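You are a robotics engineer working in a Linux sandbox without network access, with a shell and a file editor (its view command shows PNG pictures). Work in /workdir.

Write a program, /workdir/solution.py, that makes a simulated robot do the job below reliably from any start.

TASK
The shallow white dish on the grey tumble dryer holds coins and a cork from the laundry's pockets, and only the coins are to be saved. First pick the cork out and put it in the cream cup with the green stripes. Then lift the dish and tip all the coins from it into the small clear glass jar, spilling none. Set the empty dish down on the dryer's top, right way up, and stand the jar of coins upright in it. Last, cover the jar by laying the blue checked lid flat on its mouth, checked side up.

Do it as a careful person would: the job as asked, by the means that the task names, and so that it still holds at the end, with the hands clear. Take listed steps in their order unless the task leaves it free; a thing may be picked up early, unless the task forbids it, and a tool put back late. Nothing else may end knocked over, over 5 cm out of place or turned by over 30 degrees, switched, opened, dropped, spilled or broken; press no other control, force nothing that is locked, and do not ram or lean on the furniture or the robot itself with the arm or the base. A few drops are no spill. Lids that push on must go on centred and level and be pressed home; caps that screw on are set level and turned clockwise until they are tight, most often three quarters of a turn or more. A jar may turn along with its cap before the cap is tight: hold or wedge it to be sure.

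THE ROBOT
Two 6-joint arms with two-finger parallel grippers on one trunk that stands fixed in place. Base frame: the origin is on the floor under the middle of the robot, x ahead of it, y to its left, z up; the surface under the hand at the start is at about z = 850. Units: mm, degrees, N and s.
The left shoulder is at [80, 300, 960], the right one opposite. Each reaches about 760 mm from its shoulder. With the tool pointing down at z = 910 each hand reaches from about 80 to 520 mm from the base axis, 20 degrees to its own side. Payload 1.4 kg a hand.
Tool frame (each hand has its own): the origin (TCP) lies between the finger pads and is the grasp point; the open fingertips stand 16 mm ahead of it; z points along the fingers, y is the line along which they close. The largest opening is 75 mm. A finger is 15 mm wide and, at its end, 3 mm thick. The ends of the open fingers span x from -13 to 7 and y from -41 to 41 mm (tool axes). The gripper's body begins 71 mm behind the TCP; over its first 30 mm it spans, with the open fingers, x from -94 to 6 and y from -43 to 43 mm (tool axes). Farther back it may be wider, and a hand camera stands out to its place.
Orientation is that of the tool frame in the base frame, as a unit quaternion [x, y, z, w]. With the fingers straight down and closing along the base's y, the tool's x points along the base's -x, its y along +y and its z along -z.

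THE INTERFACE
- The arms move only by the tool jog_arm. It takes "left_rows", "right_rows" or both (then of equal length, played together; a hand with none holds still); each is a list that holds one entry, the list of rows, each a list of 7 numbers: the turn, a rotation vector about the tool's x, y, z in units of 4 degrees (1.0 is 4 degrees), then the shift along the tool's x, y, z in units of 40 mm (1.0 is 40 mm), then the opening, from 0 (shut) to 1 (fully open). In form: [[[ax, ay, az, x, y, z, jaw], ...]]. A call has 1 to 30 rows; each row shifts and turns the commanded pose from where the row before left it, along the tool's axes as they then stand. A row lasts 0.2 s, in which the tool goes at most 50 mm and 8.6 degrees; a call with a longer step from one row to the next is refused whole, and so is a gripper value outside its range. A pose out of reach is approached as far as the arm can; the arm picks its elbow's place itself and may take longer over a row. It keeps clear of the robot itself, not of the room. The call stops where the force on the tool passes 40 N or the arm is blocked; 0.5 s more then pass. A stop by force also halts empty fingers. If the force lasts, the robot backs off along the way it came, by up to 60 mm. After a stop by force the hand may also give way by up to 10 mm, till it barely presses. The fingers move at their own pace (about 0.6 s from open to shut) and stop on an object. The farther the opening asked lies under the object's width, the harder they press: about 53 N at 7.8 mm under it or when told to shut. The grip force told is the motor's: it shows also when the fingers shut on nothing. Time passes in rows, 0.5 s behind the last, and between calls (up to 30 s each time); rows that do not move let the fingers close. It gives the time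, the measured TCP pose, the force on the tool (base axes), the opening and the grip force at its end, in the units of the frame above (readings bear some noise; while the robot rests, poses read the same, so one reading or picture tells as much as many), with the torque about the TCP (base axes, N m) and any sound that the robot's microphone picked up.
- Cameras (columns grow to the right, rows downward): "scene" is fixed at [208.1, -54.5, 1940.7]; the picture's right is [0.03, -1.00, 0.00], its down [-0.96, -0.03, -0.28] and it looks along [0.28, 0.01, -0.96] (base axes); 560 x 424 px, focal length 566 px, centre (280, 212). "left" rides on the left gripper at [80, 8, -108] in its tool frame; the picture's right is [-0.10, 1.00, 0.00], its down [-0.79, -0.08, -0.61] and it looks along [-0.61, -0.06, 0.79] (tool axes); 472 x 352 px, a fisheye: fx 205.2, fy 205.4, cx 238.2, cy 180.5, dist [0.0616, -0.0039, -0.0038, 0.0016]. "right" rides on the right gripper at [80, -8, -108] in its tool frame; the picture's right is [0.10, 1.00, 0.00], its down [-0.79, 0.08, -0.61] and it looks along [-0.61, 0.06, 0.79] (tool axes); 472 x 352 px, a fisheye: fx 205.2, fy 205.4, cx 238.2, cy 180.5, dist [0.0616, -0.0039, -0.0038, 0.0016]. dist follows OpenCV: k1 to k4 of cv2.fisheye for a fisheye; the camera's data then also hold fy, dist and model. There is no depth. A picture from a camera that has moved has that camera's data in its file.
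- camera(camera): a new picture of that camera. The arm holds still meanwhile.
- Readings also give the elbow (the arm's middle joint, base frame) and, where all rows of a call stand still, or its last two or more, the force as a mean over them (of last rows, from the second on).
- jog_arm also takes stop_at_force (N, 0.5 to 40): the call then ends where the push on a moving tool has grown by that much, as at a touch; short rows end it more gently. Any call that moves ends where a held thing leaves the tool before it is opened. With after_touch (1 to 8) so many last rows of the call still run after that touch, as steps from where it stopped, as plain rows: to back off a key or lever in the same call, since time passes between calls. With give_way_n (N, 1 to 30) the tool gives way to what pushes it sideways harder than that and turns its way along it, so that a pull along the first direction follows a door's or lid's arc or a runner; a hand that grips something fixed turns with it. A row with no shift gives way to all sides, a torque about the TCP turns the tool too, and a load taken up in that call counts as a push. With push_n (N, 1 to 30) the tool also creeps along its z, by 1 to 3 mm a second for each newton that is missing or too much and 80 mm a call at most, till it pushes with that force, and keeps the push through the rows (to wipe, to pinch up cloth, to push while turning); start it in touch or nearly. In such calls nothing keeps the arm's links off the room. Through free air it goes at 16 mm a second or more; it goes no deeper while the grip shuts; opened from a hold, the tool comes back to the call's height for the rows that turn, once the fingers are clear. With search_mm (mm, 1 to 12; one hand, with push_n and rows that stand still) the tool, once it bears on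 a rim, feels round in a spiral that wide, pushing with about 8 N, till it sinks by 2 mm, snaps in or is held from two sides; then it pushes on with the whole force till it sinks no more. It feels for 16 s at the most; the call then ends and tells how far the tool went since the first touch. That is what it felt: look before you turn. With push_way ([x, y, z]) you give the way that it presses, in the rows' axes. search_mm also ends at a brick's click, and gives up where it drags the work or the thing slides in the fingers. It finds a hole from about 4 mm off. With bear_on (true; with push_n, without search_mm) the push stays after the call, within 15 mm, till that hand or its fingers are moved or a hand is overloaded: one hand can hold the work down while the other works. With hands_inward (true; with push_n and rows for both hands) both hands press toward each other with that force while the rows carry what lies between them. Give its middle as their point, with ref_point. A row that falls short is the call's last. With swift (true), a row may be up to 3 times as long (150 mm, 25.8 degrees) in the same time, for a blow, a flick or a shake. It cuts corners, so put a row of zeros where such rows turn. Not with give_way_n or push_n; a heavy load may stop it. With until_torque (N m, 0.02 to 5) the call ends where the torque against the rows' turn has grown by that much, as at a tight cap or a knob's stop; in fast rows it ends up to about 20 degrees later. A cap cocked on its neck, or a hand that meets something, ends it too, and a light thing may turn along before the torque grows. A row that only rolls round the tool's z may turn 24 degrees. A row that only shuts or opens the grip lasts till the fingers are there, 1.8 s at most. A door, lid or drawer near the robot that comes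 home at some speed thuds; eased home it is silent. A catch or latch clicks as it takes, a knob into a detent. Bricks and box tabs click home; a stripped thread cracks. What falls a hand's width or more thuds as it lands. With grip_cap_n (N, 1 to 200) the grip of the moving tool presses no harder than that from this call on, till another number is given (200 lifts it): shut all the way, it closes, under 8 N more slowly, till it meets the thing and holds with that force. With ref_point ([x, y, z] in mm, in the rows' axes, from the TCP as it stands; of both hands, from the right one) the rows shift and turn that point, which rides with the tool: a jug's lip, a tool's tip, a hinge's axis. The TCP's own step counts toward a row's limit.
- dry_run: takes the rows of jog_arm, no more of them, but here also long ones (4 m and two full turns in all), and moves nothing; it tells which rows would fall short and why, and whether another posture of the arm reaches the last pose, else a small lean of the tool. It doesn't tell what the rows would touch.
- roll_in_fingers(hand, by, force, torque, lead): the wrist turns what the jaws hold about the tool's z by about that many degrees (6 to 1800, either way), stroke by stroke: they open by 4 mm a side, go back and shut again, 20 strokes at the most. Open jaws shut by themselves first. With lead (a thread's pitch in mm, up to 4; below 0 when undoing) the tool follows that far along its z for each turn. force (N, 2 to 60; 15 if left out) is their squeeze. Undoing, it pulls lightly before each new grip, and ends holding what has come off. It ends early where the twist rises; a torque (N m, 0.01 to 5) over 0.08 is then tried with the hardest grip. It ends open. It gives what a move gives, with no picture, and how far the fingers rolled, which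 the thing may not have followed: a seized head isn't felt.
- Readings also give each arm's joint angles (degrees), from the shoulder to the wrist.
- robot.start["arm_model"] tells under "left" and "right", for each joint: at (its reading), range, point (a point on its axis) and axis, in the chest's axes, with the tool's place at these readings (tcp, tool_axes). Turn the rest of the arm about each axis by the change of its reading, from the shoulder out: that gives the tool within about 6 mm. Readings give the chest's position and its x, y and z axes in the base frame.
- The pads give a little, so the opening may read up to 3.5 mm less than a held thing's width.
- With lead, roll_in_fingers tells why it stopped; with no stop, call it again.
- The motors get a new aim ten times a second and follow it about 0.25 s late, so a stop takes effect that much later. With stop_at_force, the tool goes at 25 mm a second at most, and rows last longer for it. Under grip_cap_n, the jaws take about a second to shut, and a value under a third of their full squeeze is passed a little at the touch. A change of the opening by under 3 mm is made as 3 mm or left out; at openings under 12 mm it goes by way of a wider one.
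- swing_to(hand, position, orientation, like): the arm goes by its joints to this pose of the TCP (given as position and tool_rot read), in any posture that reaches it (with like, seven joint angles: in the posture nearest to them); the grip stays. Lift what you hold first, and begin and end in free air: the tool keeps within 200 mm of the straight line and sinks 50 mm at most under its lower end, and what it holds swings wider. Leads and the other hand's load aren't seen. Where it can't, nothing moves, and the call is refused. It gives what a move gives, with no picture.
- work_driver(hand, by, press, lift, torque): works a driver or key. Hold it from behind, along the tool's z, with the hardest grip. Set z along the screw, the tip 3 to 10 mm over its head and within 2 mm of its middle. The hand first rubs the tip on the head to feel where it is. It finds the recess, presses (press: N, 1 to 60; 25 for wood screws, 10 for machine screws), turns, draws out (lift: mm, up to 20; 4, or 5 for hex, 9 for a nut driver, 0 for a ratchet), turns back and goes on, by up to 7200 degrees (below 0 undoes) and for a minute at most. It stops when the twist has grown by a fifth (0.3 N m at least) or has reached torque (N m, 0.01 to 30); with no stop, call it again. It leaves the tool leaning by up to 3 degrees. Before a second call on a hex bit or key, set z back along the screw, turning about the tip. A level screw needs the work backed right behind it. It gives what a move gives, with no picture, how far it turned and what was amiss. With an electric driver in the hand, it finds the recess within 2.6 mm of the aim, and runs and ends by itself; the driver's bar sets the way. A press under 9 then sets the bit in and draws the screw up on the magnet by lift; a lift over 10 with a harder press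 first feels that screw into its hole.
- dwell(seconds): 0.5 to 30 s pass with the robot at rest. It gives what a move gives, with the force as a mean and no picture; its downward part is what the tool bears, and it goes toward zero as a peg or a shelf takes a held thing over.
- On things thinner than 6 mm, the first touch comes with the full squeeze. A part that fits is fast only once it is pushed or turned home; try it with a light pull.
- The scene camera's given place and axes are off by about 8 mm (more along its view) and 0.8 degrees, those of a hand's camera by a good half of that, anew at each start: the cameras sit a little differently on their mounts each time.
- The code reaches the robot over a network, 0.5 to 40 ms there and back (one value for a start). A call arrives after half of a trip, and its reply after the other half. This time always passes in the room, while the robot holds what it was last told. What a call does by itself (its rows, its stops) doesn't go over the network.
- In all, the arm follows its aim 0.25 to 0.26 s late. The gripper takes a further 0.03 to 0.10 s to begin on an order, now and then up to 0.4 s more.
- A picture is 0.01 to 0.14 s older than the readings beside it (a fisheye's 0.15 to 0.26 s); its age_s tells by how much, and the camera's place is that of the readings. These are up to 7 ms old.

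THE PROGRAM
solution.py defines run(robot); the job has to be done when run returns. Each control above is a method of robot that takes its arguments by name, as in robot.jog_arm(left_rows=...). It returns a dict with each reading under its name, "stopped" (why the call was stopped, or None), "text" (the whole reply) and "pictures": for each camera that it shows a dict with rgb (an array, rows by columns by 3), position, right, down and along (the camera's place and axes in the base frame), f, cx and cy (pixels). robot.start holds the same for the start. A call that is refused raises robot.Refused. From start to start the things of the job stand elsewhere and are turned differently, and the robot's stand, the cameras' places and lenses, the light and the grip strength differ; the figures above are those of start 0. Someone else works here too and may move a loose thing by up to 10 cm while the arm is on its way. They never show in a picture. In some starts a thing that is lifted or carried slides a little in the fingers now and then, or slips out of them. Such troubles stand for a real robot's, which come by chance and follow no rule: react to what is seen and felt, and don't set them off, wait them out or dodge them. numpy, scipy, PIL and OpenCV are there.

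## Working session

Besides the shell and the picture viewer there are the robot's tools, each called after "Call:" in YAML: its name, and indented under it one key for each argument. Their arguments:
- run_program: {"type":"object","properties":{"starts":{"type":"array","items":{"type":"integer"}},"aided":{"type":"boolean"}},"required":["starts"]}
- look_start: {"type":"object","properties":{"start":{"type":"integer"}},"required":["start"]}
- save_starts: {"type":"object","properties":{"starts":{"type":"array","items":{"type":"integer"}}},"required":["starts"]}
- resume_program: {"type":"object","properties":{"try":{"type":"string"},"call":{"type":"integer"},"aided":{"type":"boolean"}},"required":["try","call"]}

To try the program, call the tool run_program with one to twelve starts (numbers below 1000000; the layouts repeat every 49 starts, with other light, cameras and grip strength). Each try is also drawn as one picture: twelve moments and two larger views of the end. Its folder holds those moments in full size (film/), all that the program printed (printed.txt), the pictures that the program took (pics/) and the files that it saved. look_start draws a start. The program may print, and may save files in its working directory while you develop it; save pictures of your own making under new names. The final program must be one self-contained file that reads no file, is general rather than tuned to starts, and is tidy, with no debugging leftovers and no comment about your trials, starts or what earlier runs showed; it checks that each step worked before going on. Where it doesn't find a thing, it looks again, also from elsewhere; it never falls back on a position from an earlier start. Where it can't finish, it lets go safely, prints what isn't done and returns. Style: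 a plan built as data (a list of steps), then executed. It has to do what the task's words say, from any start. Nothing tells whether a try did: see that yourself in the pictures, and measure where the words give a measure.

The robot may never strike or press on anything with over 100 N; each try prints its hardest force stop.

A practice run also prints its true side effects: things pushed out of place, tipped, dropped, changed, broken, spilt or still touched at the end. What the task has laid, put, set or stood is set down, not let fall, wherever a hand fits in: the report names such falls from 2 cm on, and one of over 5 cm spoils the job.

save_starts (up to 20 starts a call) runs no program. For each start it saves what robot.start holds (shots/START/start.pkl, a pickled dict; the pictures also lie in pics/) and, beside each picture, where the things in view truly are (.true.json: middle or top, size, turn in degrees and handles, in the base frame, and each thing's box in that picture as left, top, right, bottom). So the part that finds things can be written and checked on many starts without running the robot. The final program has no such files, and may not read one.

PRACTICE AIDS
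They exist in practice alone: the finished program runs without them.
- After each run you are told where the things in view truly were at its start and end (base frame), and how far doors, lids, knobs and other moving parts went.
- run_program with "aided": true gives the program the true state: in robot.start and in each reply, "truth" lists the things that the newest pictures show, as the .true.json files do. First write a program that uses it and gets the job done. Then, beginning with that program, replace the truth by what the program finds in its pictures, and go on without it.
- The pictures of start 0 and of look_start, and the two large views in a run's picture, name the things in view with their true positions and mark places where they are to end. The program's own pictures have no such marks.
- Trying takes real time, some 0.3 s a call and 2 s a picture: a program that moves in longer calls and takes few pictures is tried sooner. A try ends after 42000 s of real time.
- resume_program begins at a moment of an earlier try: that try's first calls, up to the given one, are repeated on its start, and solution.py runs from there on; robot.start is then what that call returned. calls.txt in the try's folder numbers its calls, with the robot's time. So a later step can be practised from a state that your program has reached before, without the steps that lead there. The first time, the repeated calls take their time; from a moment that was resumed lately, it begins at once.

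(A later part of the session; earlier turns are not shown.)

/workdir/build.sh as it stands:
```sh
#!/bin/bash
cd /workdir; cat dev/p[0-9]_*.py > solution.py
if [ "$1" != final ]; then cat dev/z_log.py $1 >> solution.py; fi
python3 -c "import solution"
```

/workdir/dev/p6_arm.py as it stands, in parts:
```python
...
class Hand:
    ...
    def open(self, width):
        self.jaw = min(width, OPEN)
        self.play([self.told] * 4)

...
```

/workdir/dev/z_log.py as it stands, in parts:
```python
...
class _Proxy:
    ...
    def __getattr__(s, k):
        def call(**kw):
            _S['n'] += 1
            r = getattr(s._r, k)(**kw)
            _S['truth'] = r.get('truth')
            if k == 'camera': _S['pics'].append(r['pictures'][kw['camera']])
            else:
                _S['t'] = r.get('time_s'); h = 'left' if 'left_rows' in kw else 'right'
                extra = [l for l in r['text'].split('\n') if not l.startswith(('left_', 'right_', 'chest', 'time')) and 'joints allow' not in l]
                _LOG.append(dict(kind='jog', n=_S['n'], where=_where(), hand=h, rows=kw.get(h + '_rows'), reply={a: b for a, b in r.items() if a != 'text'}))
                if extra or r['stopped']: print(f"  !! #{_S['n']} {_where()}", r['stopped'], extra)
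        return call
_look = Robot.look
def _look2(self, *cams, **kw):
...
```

```bash
cd /workdir && cat dev/p7_plan.py dev/p8_job.py dev/p9_steps.py
```

```text
# ---------------------------------------------------------------- choosing poses

FLOOR = 7.5                 # of the dish and the cup, above their feet
LID_SINK = 7.5              # how far the lid's skirt comes down round the jar's mouth
WALL_SLOPE = 43.0           # of the dish
SPARE = 4.0                 # degrees kept from a joint's end in planning
FULL_TILT = 95.0
PITCHES = (75, 68, 61, 55, 50, 45, 41, 38, 35)
OPENING = {'cork': 48.0, 'dish': 22.0, 'jar': OPEN, 'lid': OPEN}
GRIP_FORCE = {'cork': 25, 'dish': 200, 'jar': 30, 'lid': 20}
HELD_WIDTH = {'cork': (15, 27), 'dish': (0.0, 12), 'jar': (44, 58), 'lid': (54, 69)}

# A hand and the pose its tool takes, counted from the foot of the thing.
Grip = namedtuple('Grip', 'hand tool')
# The lip's bearing in the dish's frame and the heading in which the coins run out.
Pour = namedtuple('Pour', 'lip heading')


@functools.lru_cache(maxsize=None)
def hand_points(opening):
    """Points all over the gripper, the wrist and the camera, in the tool frame."""
    pairs = [pair for block in gripper_blocks(opening) if len(block) == 8
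             for pair in ((block[i], block[i | bit]) for i in range(8) for bit in (1, 2, 4) if not i & bit)]
    pairs.append((np.array([0, 0, -116]), np.array([88, 0, -116])))
    lines = [np.linspace(a, b, 2 + int(np.linalg.norm(b - a) / 10)) for a, b in pairs]
    wrist = [circle(36, z, 12) + (-44, 0, 0) for z in (-120, -150, -180, -205)]
    camera = [(88 + x, y, -116 + z) for x, z in ((13, 0), (-13, 0), (0, 13), (0, -13)) for y in (-18, 0, 18)]
    return np.unique(np.vstack([*lines, *wrist, camera]).round(1), axis=0)


@functools.lru_cache(maxsize=None)
def thing_points(name):
    heights = np.linspace(0, HEIGHT[name], 5)
    return np.vstack([circle(np.interp(z, *PROFILE[name].T[::-1]), z, 20) for z in heights])


def clearance(points, things, handle=True):
    """Least distance from points to some things; the cup's handle may point any way."""
    least = np.inf
    for name, frame in things.items():
        local = apply(inverse(frame), points)
        z = local[:, 2]
        beside = np.hypot(local[:, 0], local[:, 1]) - np.interp(z, *PROFILE[name].T[::-1])
        above = z - HEIGHT[name] - (2.5 if name == 'cup' else 1.0)
        if name == 'dish' or (name == 'cup' and not handle):
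            distance = np.hypot(0.85 * (beside + 2), np.maximum(above + 2, 0)) - 2
            distance = np.where(beside < 0, np.minimum(distance, z - FLOOR + 3), distance)
        else:
            beside = beside - (25 if name == 'cup' else 0)
            distance = np.where((beside > 0) & (above > 0), np.hypot(beside, above), np.maximum(beside, above))
        least = min(least, distance.min())
    return least


def without(things, *names):
    return {name: frame for name, frame in things.items() if name not in names}


def headroom(tool, opening):
    """Height over the top of all of the hand but its fingertips."""
    points = hand_points(opening)
    return apply(tool, points[points[:, 2] < -20])[:, 2].min() - TOP


def lifted(hand, tool, by):
    """A pose so much higher: straight above, or where the arm cannot, swung up from the shoulder."""
    straight, joints = shifted(tool, by * UP), hand.arm.joints(hand.as_read(tool))
    if joints is None or hand.ease(straight) > min(3, hand.ease(tool)):
        return straight
    joints[1] -= np.degrees(by / (np.linalg.norm((tool[:3, 3] - hand.arm.base)[:2]) - hand.arm.shoulder_out))
    return hand.as_true(hand.arm.tool(joints))


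def awkwardness(hand, tool, opening, things):
    """A cost that grows as a pose comes near the arm's limits, the top or other things."""
    ease = hand.ease(tool)
    if ease < SPARE:
        return np.inf
    room = min(clearance(apply(tool, hand_points(opening)), things), 2 * headroom(tool, opening))
    return np.inf if room < 3 else max(0, 9 - ease) * 2 + max(0, 16 - room) * 1.5


def grips(hand, name, frame):
    """Ways for a hand to take a thing from above, each with a cost."""
    bearing = hand.arm.bearing(frame[:3, 3])
    if name == 'cork' and lean(frame) > 45:
        for pitch, way in itertools.product((90, 80, 70, 60, 50, 42), (1, -1)):
            axes = aim(heading(way * frame[:3, 2]), pitch)
            point = frame[:3, 2] * (HEIGHT[name] / 2 - 6 * way)
            yield abs(pitch - 65) / 10, Grip(hand, pose(axes, point - axes @ (2, 0, 9)))
        return
    for pitch, swerve in itertools.product(PITCHES, (0, -20, 20, -40, 40, -65, 65)):
        axes, cost = aim(bearing + swerve, pitch), abs(pitch - 66) / 5 + abs(swerve) / 8
        if name == 'cork':
            yield cost, Grip(hand, pose(axes, 29 * UP - axes @ (-1, 0, 7)))
        elif name == 'jar':
            yield cost, Grip(hand, pose(axes, 44 * UP - axes @ (-3, 0, 1)))
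        else:
            for short in (0, 4, 8):
                corner = 1.5 * UP - (short + max(0, pitch - 45) / 8) * level(bearing + swerve)
                yield cost + 1.5 * short, Grip(hand, pose(axes, corner - axes @ (7, 0, 16)))


def workable_grips(hands, name, things):
    """The grips that are in reach and clear of the other things, cheapest first."""
    found = [(cost + awkwardness(hand, shifted(grip.tool, things[name][:3, 3]), OPENING[name],
                                 without(things, name)), grip)
             for hand in hands for cost, grip in grips(hand, name, things[name])]
    return sorted((item for item in found if item[0] < np.inf), key=lambda item: item[0])


def cheapest(options):
    """The (cost, choice) with the least cost; the choice is None if nothing is possible."""
    cost, choice = min(options, key=lambda item: item[0], default=(np.inf, None))
    return cost, choice if cost < np.inf else None


def upright(held, yaw, foot):
    """The tool pose, heading this way, that has a held thing stand upright with its foot here."""
    ahead = held[2, :3] if abs(held[2, 2]) < 0.85 else held[2, :3] - held[0, :3]
    return pose(turn([0, 0, yaw - heading(ahead)]), foot) @ inverse(held)


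def set_down_heading(hand, name, held, foot, things):
    """The cost and heading of the best way to stand a held thing with its foot here."""
    bearing = hand.arm.bearing(foot)
    return cheapest((abs(swerve) / 8 + awkwardness(hand, upright(held, bearing + swerve, foot), OPENING[name],
                                                   things), bearing + swerve)
                    for swerve in (0, -20, 20, -40, 40))


def transfer(hands, name, things, foot, onto=()):
    """The cost and grip of the best way to bring a thing upright to this foot."""
    best = np.inf, None
    for cost, grip in workable_grips(hands, name, things):
        if cost < best[0]:
            held = inverse(grip.tool) @ pose(things[name][:3, :3])
            cost += set_down_heading(grip.hand, name, held, foot, without(things, name, *onto))[0]
            best = cheapest([best, (cost, grip)])
    return best


def into_cup(hand, held, things):
    """The cost and tool pose, counted from the cup's foot, that bring a held cork lowest into the cup."""
    cup, others = {'cup': things['cup']}, without(things, 'cup', 'cork')
    foot = things['cup'][:3, 3]
    bearing, cork = hand.arm.bearing(foot), apply(held, thing_points('cork'))
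    best = np.inf, None
    for swerve, short, pitch in itertools.product((0, -30, 30), (0, 8, 14, 20, 25), (*PITCHES, 31, 27, 23, 20, 17)):
        axes = aim(bearing + swerve, pitch)
        hanging = cork @ axes.T
        lowest = foot - short * level(bearing) - (*hanging.mean(0)[:2], hanging[:, 2].min() - FLOOR - 1)
        cost = abs(swerve) / 8 + short / 3 + lean(pose(axes) @ held) / 10
        for rise in range(0, 40, 3):
            tool = pose(axes, lowest + rise * UP)
            if cost + 1.5 * rise > best[0] or hand.ease(tool) < SPARE:
                break
            if (clearance(apply(tool, cork), cup, False) > 3 and headroom(tool, 36) > 5
                    and clearance(apply(tool, hand_points(36)), cup, False) > 3.5):
                best = cheapest([best, (cost + 1.5 * rise + awkwardness(hand, tool, 36, others) / 2,
                                        shifted(tool, -foot))])
                break
    return best


def rim_grips(hand, things):
    """Ways to pinch the dish's sloping wall, each with a cost."""
    foot = things['dish'][:3, 3]
    for swerve, roll in itertools.product((0, -20, 20, -40, 40), (90, -90)):
        yaw = hand.arm.bearing(foot) + swerve
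        axes = aim(yaw, WALL_SLOPE, roll)
        rim = HEIGHT['dish'] * UP - (RADIUS['dish'] - 0.5) * level(yaw)
        tool = pose(axes, rim - axes @ (-2, 2.0 * np.sign(roll), 0))
        cost = abs(swerve) / 10 + awkwardness(hand, shifted(tool, foot), OPENING['dish'], without(things, 'dish'))
        if cost < np.inf:
            yield cost, Grip(hand, tool)


def pouring(pour, tilt, jar):
    """The dish's pose at this tilt, with its lip just over the near half of the jar's mouth."""
    lip = RADIUS['dish'] * level(pour.lip) + HEIGHT['dish'] * UP
    rise = 4 + 17 * math.tan(math.radians(max(0.0, 52 - tilt)))
    place = jar + (HEIGHT['jar'] + rise) * UP - 11 * level(pour.heading)
    axes = turn([0, 0, pour.heading]) @ turn([0, tilt, 0]) @ turn([0, 0, -pour.lip])
    return pose(axes, place - axes @ lip)


def best_pour(hand, held, things):
    """The cost and choice of the best way to tip a held dish over the jar."""
    jar, others = things['jar'][:3, 3], without(things, 'jar', 'dish')
    ahead, into_tool = heading(held[2, :3]), inverse(held)
    camera_side = np.sign(np.cross(held[2, :3], held[0, :3])[2])
    best = np.inf, None
    for aside, swerve in itertools.product((60, 75, 45, 90, 30), sorted(range(-90, 91, 15), key=abs)):
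        lip = camera_side * aside
        pour = Pour(ahead + lip, hand.arm.bearing(jar) + swerve + lip)
        cost, worst = abs(aside - 60) / 6 + abs(swerve) / 15, 0.0
        for tilt in (FULL_TILT, 0, 70, 45, 20):
            dish = pouring(pour, tilt, jar)
            worst = max(worst, awkwardness(hand, dish @ into_tool, 6, others))
            if cost + worst >= best[0] or clearance(apply(dish, thing_points('dish')), others) < 6:
                break
        else:
            best = cost + worst, pour
    return best


def free_spots(top, things, radius):
    """Places on the top with room for a thing of this radius, each with a cost for being cramped."""
    inset = radius + 30
    for x, y in itertools.product(*(np.arange(low + inset, high - inset, 25.0) for low, high in zip(*top))):
        spot = np.array([x, y, TOP])
        room = clearance(spot[None] + 22 * UP, things) - radius
        inside = any(np.linalg.norm((frame[:3, 3] - spot)[:2]) < RADIUS[name] for name, frame in things.items())
        if room > 30 and not inside:
            yield max(0, 70 - room) / 4, spot


# ---------------------------------------------------------------- looking and moving about

class Robot:
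    """Both hands and all cameras: looks, finds things, and picks them up and puts them down."""

    def __init__(self, robot):
        self.robot, self.world = robot, World()
        self.hands = [Hand(name, robot, self.world) for name in HANDS]
        self.top = None
        self.gone = set()
        pictures = robot.start['pictures']
        self.world.put('scene', camera_pose(pictures['scene']), spread(0.6, (6, 6, 12)))
        for hand in self.hands:
            self.world.put(hand.name + ' eye', camera_mount(hand.name), spread(0.35, (3, 3.5, 5)), hand.name)

    @property
    def things(self):
        return {name: self.world[name] for name in PROFILE if name in self.world and not self.world.parent[name]}

    def holder(self, name):
        return next((hand for hand in self.hands if hand.load == name), None)

    def view(self, camera):
        """A fresh picture in which the robot's own parts are marked."""
        time.sleep(0.3)
        view = View(camera if camera == 'scene' else camera + ' eye',
                    self.robot.camera(camera=camera)['pictures'][camera])
        into = inverse(self.world[view.frame])
        for hand in self.hands:
            blocks = [apply(into @ hand.tool, block) for block in gripper_blocks(hand.width)]
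            if hand.name != camera:
                blocks += [apply(into, block) for block in hand.arm.blocks(hand.read)]
            for block in blocks:
                if hand.name == camera or block[:, 2].min() > 10:
                    view.blank(block)
        return view

    def look(self, *cameras):
        """Correct the world by new pictures; returns the views and the things seen in them."""
        world = self.world
        for hand in self.hands:
            distance, angle = gap(hand.last_seen, hand.read)
            hand.last_seen = hand.read
            if distance + angle > 0.3:
                world.loosen(hand.name, spread(min(1.5, 0.3 + distance / 250 + angle / 70),
                                               min(4.0, 0.8 + distance / 50 + angle / 30)))
                if hand.load:
                    self.let_slide(hand)
        for name, frame in self.things.items():
            world.loosen(name, standing(0.4) if lean(frame) < 5 else resting(frame, 3))
        views = [self.view(camera) for camera in cameras]
        wanted = [(view, name) for name in PROFILE if name in world for view in views
                  if world.expected(view, name)[3] > 0.25]
        outcomes = []
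        for first in range(min(3, len(wanted))):
            fit, seen = world.fitted(wanted[first:] + wanted[:first])
            outcomes.append((-sum(map(fit.support, seen)) + 0.05 * first, (fit, seen)))
            if len(seen) == len(wanted):
                break
        fit, seen = cheapest(outcomes)[1] or (world, [])
        world.adopt(fit)
        return views, seen

    def let_slide(self, hand):
        """Allow for the load having slid or swung between the pads."""
        load = self.world.local[hand.load]
        about_pads = np.kron(np.eye(2), load[:3, :3].T)
        about_pads[3:, :3] = load[:3, :3].T @ np.cross(np.eye(3), load[:3, 3]).T
        self.world.loosen(hand.load, about_pads @ spread((1, 3, 1), (2, 0.3, 2)) @ about_pads.T)

    def watch(self, hand, *names, scene=False):
        """Look, and insist that these things are still where they were thought to be."""
        views, seen = self.look(hand.name, *['scene'] * scene)
        for name in names:
            if name not in {sighting.name for sighting in seen}:
                raise Setback(f'the {name} is not where it was')
        return views

    def seats(self, name):
        """The ways in which a thing may rest, as poses over the base's origin."""
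        heights = {'cork': (FLOOR + 0.5, 0), 'jar': (0, FLOOR)}.get(name, (0,))
        return [pose(at=(0, 0, TOP + height)) for height in heights]

    def find(self, view, name):
        region = np.array([(250, -600), (950, 600)]) if self.top is None else self.top + [(-30, -100), (150, 100)]
        return any(search(self.world, view, name, candidates(self.world, view, name, seat, region))
                   for seat in self.seats(name))

    def survey(self, *needed):
        """Check on all things from above, and find those that are new or have been moved."""
        world = self.world
        (view,), seen = self.look('scene')
        for name in ('cup', 'dish', 'lid', 'jar', 'cork'):
            if name in self.gone or self.holder(name) or name in {sighting.name for sighting in seen}:
                continue
            if name in world and world.expected(view, name)[3] < 0.5:
                continue
            world.forget(name)
            if name == 'jar' and self.top is None:
                self.top = find_top(world, view)
            self.find(view, name)
        for name in needed:
            if name not in world:
                raise Setback(f'the {name} was not found')

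    def room(self, hand, tool):
        """How far a hand and its load would be from the top and all other things."""
        points = hand_points(round(hand.width, -1))
        if hand.load:
            points = np.vstack([points, apply(self.world.local[hand.load], thing_points(hand.load))])
        points = apply(tool, points)
        return min(clearance(points, self.things), points[:, 2].min() - TOP)

    def clear_of_things(self, hand, tool, room):
        """The lowest pose above this one that has so much room."""
        poses = [lifted(hand, tool, by) for by in range(0, 130, 10)]
        return next((each for each in poses if self.room(hand, each) >= room), poses[-1])

    def travel(self, hand, goal):
        """Go up, across and down to a pose, no higher than it takes to keep clear."""
        ends = [self.clear_of_things(hand, end, 20) for end in (hand.tool, goal)]
        pace = 18 if hand.load else 30
        for height in min(end[2, 3] for end in ends) + np.arange(0, 220, 20):
            first, last = (lifted(hand, end, max(0, height - end[2, 3])) for end in ends)
            across = hand.sweep(first, last, pace)
            if across and min(self.room(hand, tool) for tool in across) > 16:
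                hand.follow(between(hand.tool, first, 12, 4) + across + between(last, goal, 12, 4), trust=0)
                return
        raise Setback(f'there is no free way for the {hand.name} hand')

    def park(self, hand):
        yaw = 40 * np.sign(hand.arm.base[1])
        goal = hand.as_true(pose(aim(yaw, 65), hand.arm.base + 330 * level(yaw) + (TOP + 150) * UP))
        if gap(hand.tool, goal)[0] > 30:
            self.travel(hand, goal)

    def make_way(self, hand):
        for other in self.hands:
            if other is not hand:
                self.park(other)

    def home_in(self, hand, goal, *names, within=1.5, scene=False):
        """Look and correct until the hand is at goal(), which follows what is seen."""
        for _ in range(4):
            hand.settle(goal(), within * 0.8)
            self.watch(hand, *names, scene=scene)
            distance, angle = gap(hand.tool, goal())
            if distance < 1.5 * within and angle < 2.5:
                return hand.settle(goal(), within)
        if distance > 3 * within:
            raise Setback(f'the {hand.name} hand does not get to its place')

    def pick_up(self, name, grip):
        hand, world = grip.hand, self.world

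        def goal(up=0, back=0):
            tool = shifted(grip.tool, world.at(name) - back * grip.tool[:3, 2])
            return lifted(hand, tool, up)

        self.make_way(hand)
        hand.jaw = OPEN
        stages = {'dish': ((30, 35), (0, 28)), 'jar': ((65, 0), (25, 0))}.get(name, ((60, 0), (22, 0)))
        self.travel(hand, goal(*stages[0]))
        self.watch(hand, name)
        hand.jaw = OPENING[name]
        hand.settle(goal(*stages[0]), 6)
        self.home_in(hand, lambda: goal(*stages[1]), *[name] * (name != 'jar'), within=2.0)
        self.home_in(hand, goal)
        hand.shut(GRIP_FORCE[name])
        if not HELD_WIDTH[name][0] <= hand.width < HELD_WIDTH[name][1]:
            raise Setback(f'the fingers missed the {name}')
        held = inverse(hand.tool) @ world[name]
        world.put(name, held, spread(5, 3) if name == 'dish' else spread(2, 1.5), hand.name)
        hand.load = name
        hand.move(lifted(hand, hand.tool, 25), 5)
        self.watch(hand, *[name] * (name != 'jar'))
        return hand

    def put_down(self, hand, goal, *targets, hover=25):
        """Carry the load to goal(), which follows what is seen, let go and draw back."""
        name, world = hand.load, self.world
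        self.travel(hand, self.clear_of_things(hand, lifted(hand, goal(), hover + 15), 20))
        self.watch(hand, *targets, scene=True)
        self.home_in(hand, lambda: lifted(hand, goal(), hover))
        hand.move(lifted(hand, goal(), 4), 5)
        self.home_in(hand, lambda: lifted(hand, goal(), 4))
        hand.settle(lifted(hand, goal(), -1.5), 1.5, 3)
        self.look(hand.name)
        frame = world[name]
        hand.open(hand.width + (12 if name in ('dish', 'cork') else OPEN))
        hand.load = None
        world.put(name, pose(at=(*frame[:2, 3], (goal() @ world.local[name])[2, 3])), standing(3))
        if name == 'dish':
            hand.move(shifted(hand.tool, -30 * hand.tool[:3, 2]), 5)
        hand.move(lifted(hand, hand.tool, 55), 8, trust=0)


def camera_pose(picture):
    axes = np.array([picture['right'], picture['down'], picture['along']]).T
    return pose(Rotation.from_matrix(axes).as_matrix(), picture['position'])


def camera_mount(hand):
    """Where a hand's camera is meant to sit in its tool frame."""
    side = 1 if hand == 'left' else -1
    return camera_pose({'right': (-0.0975 * side, 0.9952, 0), 'down': (-0.7873, -0.077 * side, -0.6117),
                        'along': (-0.6087, -0.0597 * side, 0.7911), 'position': (80, 8 * side, -108.4)})


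# ---------------------------------------------------------------- the steps

def get_ready(bot):
    for hand in bot.hands:
        hand.move(shifted(hand.tool, 85 * UP), 25)
        hand.move(pose(aim(0, 60), hand.tool[:3, 3] + 45 * UP), 20)
        bot.world.adopt(bot.world.fitted([(bot.view(hand.name), hand.name)])[0])
        bot.park(hand)


def move_cork(bot):
    bot.survey('cork', 'cup')
    best = np.inf, None
    for cost, grip in workable_grips(bot.hands, 'cork', bot.things):
        if cost < best[0]:
            best = cheapest([best, (cost + into_cup(grip.hand, inverse(grip.tool), bot.things)[0], grip)])
    hand = bot.pick_up('cork', best[1])
    tool = into_cup(hand, bot.world.local['cork'], bot.things)[1]
    bot.put_down(hand, lambda: shifted(tool, bot.world.at('cup')), 'cup', hover=35)
    bot.world.forget('cork')
    bot.gone.add('cork')
    bot.look(hand.name)


def tip_coins(bot):
    world = bot.world
    bot.survey('dish', 'jar')
    grip = cheapest((cost + best_pour(hand, inverse(grip.tool), bot.things)[0], grip)
                    for hand in bot.hands for cost, grip in rim_grips(hand, bot.things))[1]
    hand = bot.pick_up('dish', grip)
    pour = best_pour(hand, world.local['dish'], bot.things)[1]

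    def tipped(tilt, up=0, back=0):
        dish = pouring(pour, tilt, world.at('jar') + up * UP - back * level(pour.heading))
        return dish @ inverse(world.local['dish'])

    bot.travel(hand, tipped(0, 10, 45))
    bot.watch(hand, 'jar', 'dish', scene=True)
    bot.home_in(hand, lambda: tipped(12, 8), 'jar', 'dish', within=3, scene=True)
    for tilt in np.linspace(25, FULL_TILT, 9):
        hand.move(tipped(tilt), 3)
        bot.home_in(hand, lambda: tipped(tilt), 'dish', scene=True)
    hand.follow([tipped(tilt, (FULL_TILT - tilt) / 5, (FULL_TILT - tilt) / 3) for tilt in np.linspace(FULL_TILT, 0, 20)])


def set_dish_down(bot):
    world, hand = bot.world, bot.holder('dish')
    bot.survey('jar', 'lid')
    things, best = bot.things, (np.inf, None)
    for cost, spot in sorted(free_spots(bot.top, things, RADIUS['dish']), key=lambda item: item[0]):
        effort, yaw = set_down_heading(hand, 'dish', world.local['dish'], spot, things)
        cost += effort + np.linalg.norm(spot - world.at('jar')) / 50
        after = dict(things, dish=pose(at=spot))
        if cost < best[0]:
            cost += min(100, transfer(bot.hands, 'jar', after, spot + FLOOR * UP)[0])
        if cost < best[0]:
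            cost += min(100, transfer(bot.hands, 'lid', without(after, 'jar'), spot + HEIGHT['jar'] * UP)[0])
        best = cheapest([best, (cost, (spot, yaw))])
    spot, yaw = best[1]
    bot.put_down(hand, lambda: upright(world.local['dish'], yaw, spot))
    bot.look(hand.name)


def stack(bot, name, onto, height):
    world = bot.world
    bot.survey(name, onto)
    hand = bot.pick_up(name, transfer(bot.hands, name, bot.things, world.at(onto) + height * UP, [onto])[1])
    yaw = set_down_heading(hand, name, world.local[name], world.at(onto) + height * UP, without(bot.things, onto))[1]
    bot.put_down(hand, lambda: upright(world.local[name], yaw, world.at(onto) + height * UP), onto)
    bot.look(hand.name)


def run(robot):
    bot = Robot(robot)
    get_ready(bot)
    move_cork(bot)
    tip_coins(bot)
    set_dish_down(bot)
    stack(bot, 'jar', 'dish', FLOOR)
    stack(bot, 'lid', 'jar', HEIGHT['jar'] - LID_SINK)
    for hand in bot.hands:
        bot.park(hand)
    bot.look('scene')
```

```bash
cd /workdir && python3 - <<'E'
s=open('dev/z_log.py').read()
s=s.replace("""r['stopped'], extra)
        return call""","""r['stopped'], extra)
            return r
        return call""")
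open('dev/z_log.py','w').write(s)
E
./build.sh; cat dev/base.py dev/edit.py; ls runs
```

```text
import glob,pickle,json,sys
for f in sorted(glob.glob('/workdir/dev/p[0-9]_*.py')): exec(compile(open(f).read(),f,'exec'))
NAMES={'trinket dish':'dish','yoghurt jar':'jar','spare jam lid':'lid','cork':'cork','rinsed cider cup':'cup'}
def truth(T):
    o={}
    for t in T:
        n=NAMES.get(t['name'])
        if n:
            c=np.array([*t['centre'][:2],t['foot_top_z'][0]])
            if n=='cup': c-=12*level(t['yaw'])
            o[n]=c
    return o
def readpose(r,h): return pose(Rotation.from_quat(r[h+'_tool_rot']).as_matrix(),r[h+'_position'])
def campose(p):
    u,_,v=np.linalg.svd(np.array([p['right'],p['down'],p['along']]).T);return pose(u@v,p['position'])
def show(rgb,view,world,sight,s=2):
    im=cv2.resize(rgb,None,fx=s,fy=s,interpolation=cv2.INTER_CUBIC)
    ok={x.name for x in sight if x.view is view}
    for n in PROFILE:
        if n in world:
            for u in world.expected(view,n)[1]: cv2.circle(im,np.int32(np.clip((u+.5)*s,-999,9999)),1,(0,255,0) if n in ok else (255,0,0),-1)
    return im
def sheet(ims,cols,path='/tmp/m.png'):
    H=max(i.shape[0] for i in ims);W=max(i.shape[1] for i in ims)
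    o=np.zeros((H*((len(ims)+cols-1)//cols),W*cols,3),np.uint8)
    for k,i in enumerate(ims): o[k//cols*H:k//cols*H+i.shape[0],k%cols*W:k%cols*W+i.shape[1]]=i
    cv2.imwrite(path,o[...,::-1])
def sub(f,a,b):
    import glob
    f=glob.glob(f'/workdir/dev/{f}_*.py')[0]
    s=open(f).read();assert s.count(a)==1,(s.count(a),a);open(f,'w').write(s.replace(a,b))
def between_sub(f,a,z,b):
    import glob
    f=glob.glob(f'/workdir/dev/{f}_*.py')[0]
    s=open(f).read();i=s.index(a);j=s.index(z,i+1) if z else len(s);open(f,'w').write(s[:i]+b+s[j:])
003_start4
004_start4
005_start4
005_start6
```

Call:
run_program:
  starts: [4]
  aided: true

```text
start 4: the program ran to its end; ended at 146 s after 153 calls; force stops 0; side effects: dish of keys tipped; dish of keys is still touched; picture: runs/006_start4/film.png
truly, at the start (base frame, mm): cork middle [529.0, -152.0, 878.0], turned -90.0 degrees; rinsed cider cup middle [655.0, -72.0, 879.0], turned 17.0 degrees; trinket dish middle [517.0, -170.0, 862.0], turned -90.0 degrees; yoghurt jar middle [478.0, -25.0, 884.0], turned 180.0 degrees; coin middle [511.0, -184.0, 863.0], turned -170.0 degrees; coin middle [533.0, -186.0, 861.0], turned -51.0 degrees; tumble dryer top top [635.0, 0.0, 850.0], turned -90.0 degrees; spare jam lid middle [502.0, 118.0, 855.0], turned 35.0 degrees; tumble dryer start button middle [344.0, -255.0, 760.0], slid to -0.0 (shut 0.0, open 2.0); washing machine start button middle [354.0, 395.0, 760.0], slid to -0.0 (shut 0.0, open 2.0); tumble dryer water tank middle [418.0, 188.0, 768.0], slid to 0.0 (shut 0.0, open 200.0); tumble dryer power button middle [344.0, -150.0, 760.0], slid to -0.0 (shut 0.0, open 2.0); washing machine power button middle [354.0, 500.0, 760.0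], slid to -0.0 (shut 0.0, open 2.0); tumble dryer program dial middle [336.0, 5.0, 776.0], turned to 0.0 degrees (shut 0.0, open 315.0); washing machine program dial middle [346.0, 655.0, 776.0], turned to 0.0 degrees (shut 0.0, open 315.0); guest towel middle [620.0, 650.0, 861.0], its own corners [[404.0, 776.0, 853.0], [405.0, 768.0, 859.0], [402.0, 763.0, 864.0], [420.0, 770.0, 870.0]], 26% lying open
truly, at the end (base frame, mm): cork middle [644.0, -76.0, 874.0], turned -125.0 degrees; rinsed cider cup middle [652.0, -72.0, 879.0], turned 21.0 degrees; trinket dish middle [495.0, -71.0, 964.0], turned -48.0 degrees; yoghurt jar middle [477.0, -27.0, 885.0], turned -180.0 degrees; coin middle [484.0, -66.0, 943.0], turned -148.0 degrees; coin middle [507.0, -60.0, 946.0], turned -7.0 degrees; coin middle [496.0, -73.0, 962.0], turned -18.0 degrees; tumble dryer top top [635.0, 0.0, 850.0], turned -90.0 degrees; spare jam lid middle [502.0, 118.0, 855.0], turned 35.0 degrees; washing machine power button middle [354.0, 500.0, 760.0], slid to -0.0 (shut 0.0, open 2.0); tumble dryer program dial middle [336.0, 5.0, 776.0], turned to 0.0 degrees (shut 0.0, open 315.0); washing machine start button middle [354.0, 395.0, 760.0], slid to -0.0 (shut 0.0, open 2.0); washing machine program dial middle [346.0, 655.0, 776.0], turned to 0.0 degrees (shut 0.0, open 315.0); tumble dryer water tank middle [418.0, 188.0, 768.0], slid to 0.0 (shut 0.0, open 200.0); guest towel middle [620.0, 650.0, 861.0], its own corners [[404.0, 776.0, 853.0], [405.0, 768.0, 859.0], [402.0, 763.0, 864.0], [420.0, 770.0, 870.0]], 26% lying open
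truly, parts that move: tumble dryer start button slides from 0 (shut) to 2 (open) mm: -0 at the start, -0 to -0 on the way, -0 at the end; washing machine start button slides from 0 (shut) to 2 (open) mm: -0 at the start, -0 to -0 on the way, -0 at the end; tumble dryer water tank slides from 0 (shut) to 200 (open) mm: 0 at the start, 0 to 0 on the way, 0 at the end; tumble dryer power button slides from 0 (shut) to 2 (open) mm: -0 at the start, -0 to -0 on the way, -0 at the end; washing machine power button slides from 0 (shut) to 2 (open) mm: -0 at the start, -0 to -0 on the way, -0 at the end; tumble dryer program dial turns from 0 (shut) to 315 (open) degrees: 0 at the start, 0 to 0 on the way, 0 at the end; washing machine program dial turns from 0 (shut) to 315 (open) degrees: 0 at the start, 0 to 0 on the way, 0 at the end
  !! setback #153 tip_coins>move: ('the right arm fell short',)
!! CRASH  "solution.py", line 702, in move
    self.follow(between(self.tool, goal, pace, pace / 3), trust)
    ~~~~~~~~~~~^^^^^^^^^^^^^^^^^^^^^^^^^^^^^^^^^^^^^^^^^^^^^^^^^
  File "solution.py", line 698, in follow
    self.play([pose(turn(spin * share) @ read[:3, :3], read[:3, 3] + shift * share)
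    ~~~~~~~~~^^^^^^^^^^^^^^^^^^^^^^^^^^^^^^^^^^^^^^^^^^^^^^^^^^^^^^^^^^^^^^^^^^^^^^
               for read, share in zip(map(self.as_read, path), shares)], **options)
               ^^^^^^^^^^^^^^^^^^^^^^^^^^^^^^^^^^^^^^^^^^^^^^^^^^^^^^^^^^^^^^^^^^^^
  File "solution.py", line 691, in play
    raise Setback(reply['stopped'] or f'the {self.name} arm fell short')
<run_path>.Setback: the right arm fell short
```

```bash
cd /workdir && cut -c1-260 runs/006_start4/trace.txt | head -80
```

```text
#9 11.6s move_cork>survey 
#11 18.3s move_cork>pick_up r:dish1.00 r:cup0.85 r:lid0.94 r:cork1.00 r:jar0.84 | dp [-1.9  0.3 -1.7] dr [0.3 0.9 4.3] w 74.9 cork[ 1  3 -1] dish[ 0  3 -1] jar[1 4 0] lid[ 2  4 -1]
#16 22.8s move_cork>pick_up>home_in r:dish1.00 r:cup0.78 r:lid0.98 r:cork1.00 r:jar0.76 | dp [-1.8  0.9 -2.1] dr [0.4 0.8 4.2] w 48.0 cork[ 1  3 -1] dish[ 1  4 -1] jar[2 4 0] lid[ 3  4 -1]
#19 25.2s move_cork>pick_up>home_in r:dish1.00 r:cup0.64 r:lid0.97 r:cork1.00 r:jar0.88 | dp [-1.5  2.8 -1.9] dr [0.3 0.8 4. ] w 48.0 cork[ 2  3 -1] dish[ 2  4 -1] jar[3 4 0] lid[ 4  4 -1]
#26 33.6s move_cork>pick_up r:dish1.00 r:cup0.86 r:lid0.96 r:cork1.00 r:jar0.71 | dp [-1.4  2.6 -2.6] dr [0.2 0.8 4. ] w 21.4 cork[ 2  2 -1]t2/1 dish[ 2  4 -1] jar[3 4 0] lid[ 4  4 -1]
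#29 38.1s move_cork>put_down s:dish1.00 r:cup1.00 s:lid1.00 r:cork1.00 s:jar0.97 | dp [-0.8  1.8 -4. ] dr [0.4 0.6 3.5] w 21.4 cork[ 0  2 -1]t14/11 dish[ 0  3 -1] jar[1 4 0] lid[ 1  4 -1]
#32 41.2s move_cork>put_down>home_in r:cup0.95 r:cork1.00 | dp [-0.4  1.7 -4.2] dr [0.5 0.6 3.4] w 21.4 cork[ 0  2 -2]t10/5 dish[ 0  3 -1] jar[1 4 0] lid[ 1  4 -1]
#43 51.2s move_cork>put_down>home_in r:cup0.73 | dp [-1.4  3.7 -4.4] dr [0.6 0.4 3.3] w 21.4 cork[ 1  3 -2]t11/6 dish[ 0  4 -1] jar[1 4 0] lid[ 1  4 -1]
#47 53.8s move_cork>put_down>home_in r:cup0.73 | dp [-1.3  4.4 -3.9] dr [0.5 0.4 3.2] w 21.4 cork[ 1  2 -2]t10/5 dish[ 0  4 -1] jar[1 4 0] lid[ 1  5 -1]
#51 56.3s move_cork>put_down r:cup0.70 | dp [-1.4  4.3 -4.7] dr [0.6 0.3 3.3] w 21.4 cork[ 1  3 -2]t10/5 dish[ 0  4 -1] jar[1 4 0] lid[ 1  5 -1]
#54 60.2s move_cork r:cup0.95 | dp [ 1.6  4.7 -5. ] dr [0.5 0.7 3.5] w 33.3 dish[ 0  4 -1] jar[1 4 0] lid[ 1  5 -1]
#55 60.2s tip_coins>survey s:dish1.00 s:lid1.00 s:jar0.97 dish[ 0  3 -1] jar[2 4 0] lid[ 1  4 -1]
#57 65.4s tip_coins>pick_up r:dish1.00 r:cup0.88 | dp [0.4 3.8 1.3] dr [ 0.7 -0.7  3.9] w 74.9 dish[ 0  4 -1] jar[1 4 0] lid[ 0  5 -1]
#61 69.3s tip_coins>pick_up>home_in r:dish0.93 r:cup0.81 | dp [-0.9  2.5  2.4] dr [ 0.8 -0.7  4.1] w 21.8 dish[ 0  4 -1] jar[1 4 0] lid[ 0  5 -1]
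#63 70.5s tip_coins>pick_up>home_in r:dish0.89 r:cup0.84 | dp [-1.2  2.   2.4] dr [ 1.  -0.9  4.2] w 21.8 dish[ 0  4 -1] jar[1 4 0] lid[ 0  5 -1]
#66 73.0s tip_coins>pick_up>home_in r:dish0.89 r:cup0.77 | dp [-3.4  1.1  1.2] dr [ 0.4 -0.9  4.2] w 21.8 dish[-5  3  0] jar[1 4 0] lid[ 0  5 -1]
#70 75.6s tip_coins>pick_up>home_in r:dish0.88 r:cup0.78 | dp [-4.8  1.   1.8] dr [ 0.6 -0.9  4.2] w 21.8 dish[-4  3  0] jar[1 4 0] lid[ 0  5 -1]
#74 80.4s tip_coins>pick_up r:dish1.00 r:cup0.87 | dp [-4.1  1.5  1.5] dr [ 1.  -1.2  4.1] w 9.9 dish[-3  3  0]t4/4 jar[1 4 0] lid[ 0  5 -1]
#77 83.9s tip_coins r:dish0.88 s:dish0.96 r:cup1.00 s:cup1.00 r:lid0.80 s:lid1.00 r:jar0.75 s:jar0.96 | dp [0.5 3.4 2.2] dr [ 1.4 -0.3  3.9] w 9.9 dish[0 3 2]t3/2 jar[1 3 0] lid[ 0  4 -1]
#82 88.2s tip_coins>home_in r:dish0.93 s:dish1.00 s:cup1.00 r:lid0.99 s:lid1.00 r:jar0.84 s:jar0.94 | dp [0.8 1.7 0.9] dr [ 1.4 -0.5  3.6] w 9.9 dish[0 2 1]t12/12 jar[ 1  3 -1] lid[ 0  3 -1]
#86 90.6s tip_coins>home_in r:dish0.86 s:dish1.00 s:cup1.00 r:lid1.00 s:lid1.00 r:jar0.85 s:jar0.96 | dp [0.9 1.2 0.6] dr [ 1.3 -0.6  3.5] w 9.9 dish[0 3 1]t12/12 jar[ 1  3 -1] lid[0 3 0]
#94 98.5s tip_coins>home_in r:dish0.77 s:dish1.00 s:cup1.00 r:lid1.00 s:lid1.00 r:jar0.89 s:jar0.95 | dp [0.8 2.  0.3] dr [ 1.  -0.6  3.3] w 9.9 dish[0 3 1]t26/25 jar[ 1  3 -1] lid[0 3 0]
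#100 102.5s tip_coins>home_in r:dish0.79 s:dish1.00 s:cup1.00 r:lid1.00 s:lid1.00 r:jar0.85 s:jar0.91 | dp [0.3 3.3 0. ] dr [ 0.9 -0.6  3. ] w 9.9 dish[-1  2  1]t25/25 jar[ 1  3 -1] lid[0 3 0]
#106 106.4s tip_coins>home_in r:dish0.77 s:dish0.96 s:cup1.00 r:lid1.00 s:lid1.00 r:jar0.86 s:jar0.96 | dp [ 1.3  1.9 -0.1] dr [ 0.9 -0.8  3.1] w 9.9 dish[0 3 2]t25/24 jar[ 1  3 -1] lid[0 3 0]
#111 109.7s tip_coins>home_in r:dish0.76 s:dish0.98 s:cup1.00 r:lid1.00 s:lid1.00 r:jar0.87 s:jar0.94 | dp [ 1.   2.3 -0.4] dr [ 0.8 -0.7  3.1] w 9.9 dish[0 3 1]t25/25 jar[ 1  3 -1] lid[0 3 0]
#118 116.0s tip_coins>home_in r:dish0.71 s:dish0.98 s:cup1.00 r:lid1.00 s:lid1.00 r:jar0.88 s:jar0.93 | dp [ 0.9  2.2 -0.6] dr [ 0.7 -0.7  3.1] w 9.9 dish[0 3 1]t33/33 jar[ 1  3 -1] lid[1 3 0]
#125 122.4s tip_coins>home_in r:dish0.59 s:dish0.98 s:cup1.00 r:lid1.00 s:lid1.00 r:jar0.89 s:jar0.96 | dp [ 0.1  3.1 -0.7] dr [ 0.5 -0.7  3. ] w 9.9 dish[0 3 1]t42/42 jar[ 1  3 -1] lid[1 3 0]
#136 131.5s tip_coins>home_in r:dish0.47 s:dish0.84 s:cup1.00 r:lid1.00 s:lid1.00 r:jar0.86 s:jar0.98 | dp [ 0.3  2.7 -1. ] dr [ 0.3 -1.   3.4] w 9.9 dish[0 2 0]t50/51 jar[ 1  2 -1] lid[1 3 0]
#142 135.5s tip_coins>home_in r:dish0.46 s:dish0.76 s:cup1.00 r:lid1.00 s:lid1.00 r:jar0.87 s:jar0.96 | dp [ 0.7  2.7 -1.1] dr [ 0.2 -1.1  3.4] w 9.9 dish[0 2 0]t50/52 jar[ 1  2 -1] lid[1 3 0]
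#148 139.4s tip_coins>home_in r:dish0.44 s:dish0.80 s:cup1.00 r:lid1.00 s:lid1.00 r:jar0.52 s:jar0.62 | dp [ 0.1  2.7 -1.2] dr [ 0.2 -1.2  3.6] w 9.9 dish[ 0  2 -1]t52/53 jar[ 2  3 -2] lid[1 3 0]
  !! setback #153 tip_coins>move: ('the right arm fell short',)
!! CRASH  "solution.py", line 702, in move
    self.follow(between(self.tool, goal, pace, pace / 3), trust)
    ~~~~~~~~~~~^^^^^^^^^^^^^^^^^^^^^^^^^^^^^^^^^^^^^^^^^^^^^^^^^
  File "solution.py", line 698, in follow
    self.play([pose(turn(spin * share) @ read[:3, :3], read[:3, 3] + shift * share)
    ~~~~~~~~~^^^^^^^^^^^^^^^^^^^^^^^^^^^^^^^^^^^^^^^^^^^^^^^^^^^^^^^^^^^^^^^^^^^^^^
               for read, share in zip(map(self.as_read, path), shares)], **options)
               ^^^^^^^^^^^^^^^^^^^^^^^^^^^^^^^^^^^^^^^^^^^^^^^^^^^^^^^^^^^^^^^^^^^^
  File "solution.py", line 691, in play
    raise Setback(reply['stopped'] or f'the {self.name} arm fell short')
<run_path>.Setback: the right arm fell short
```

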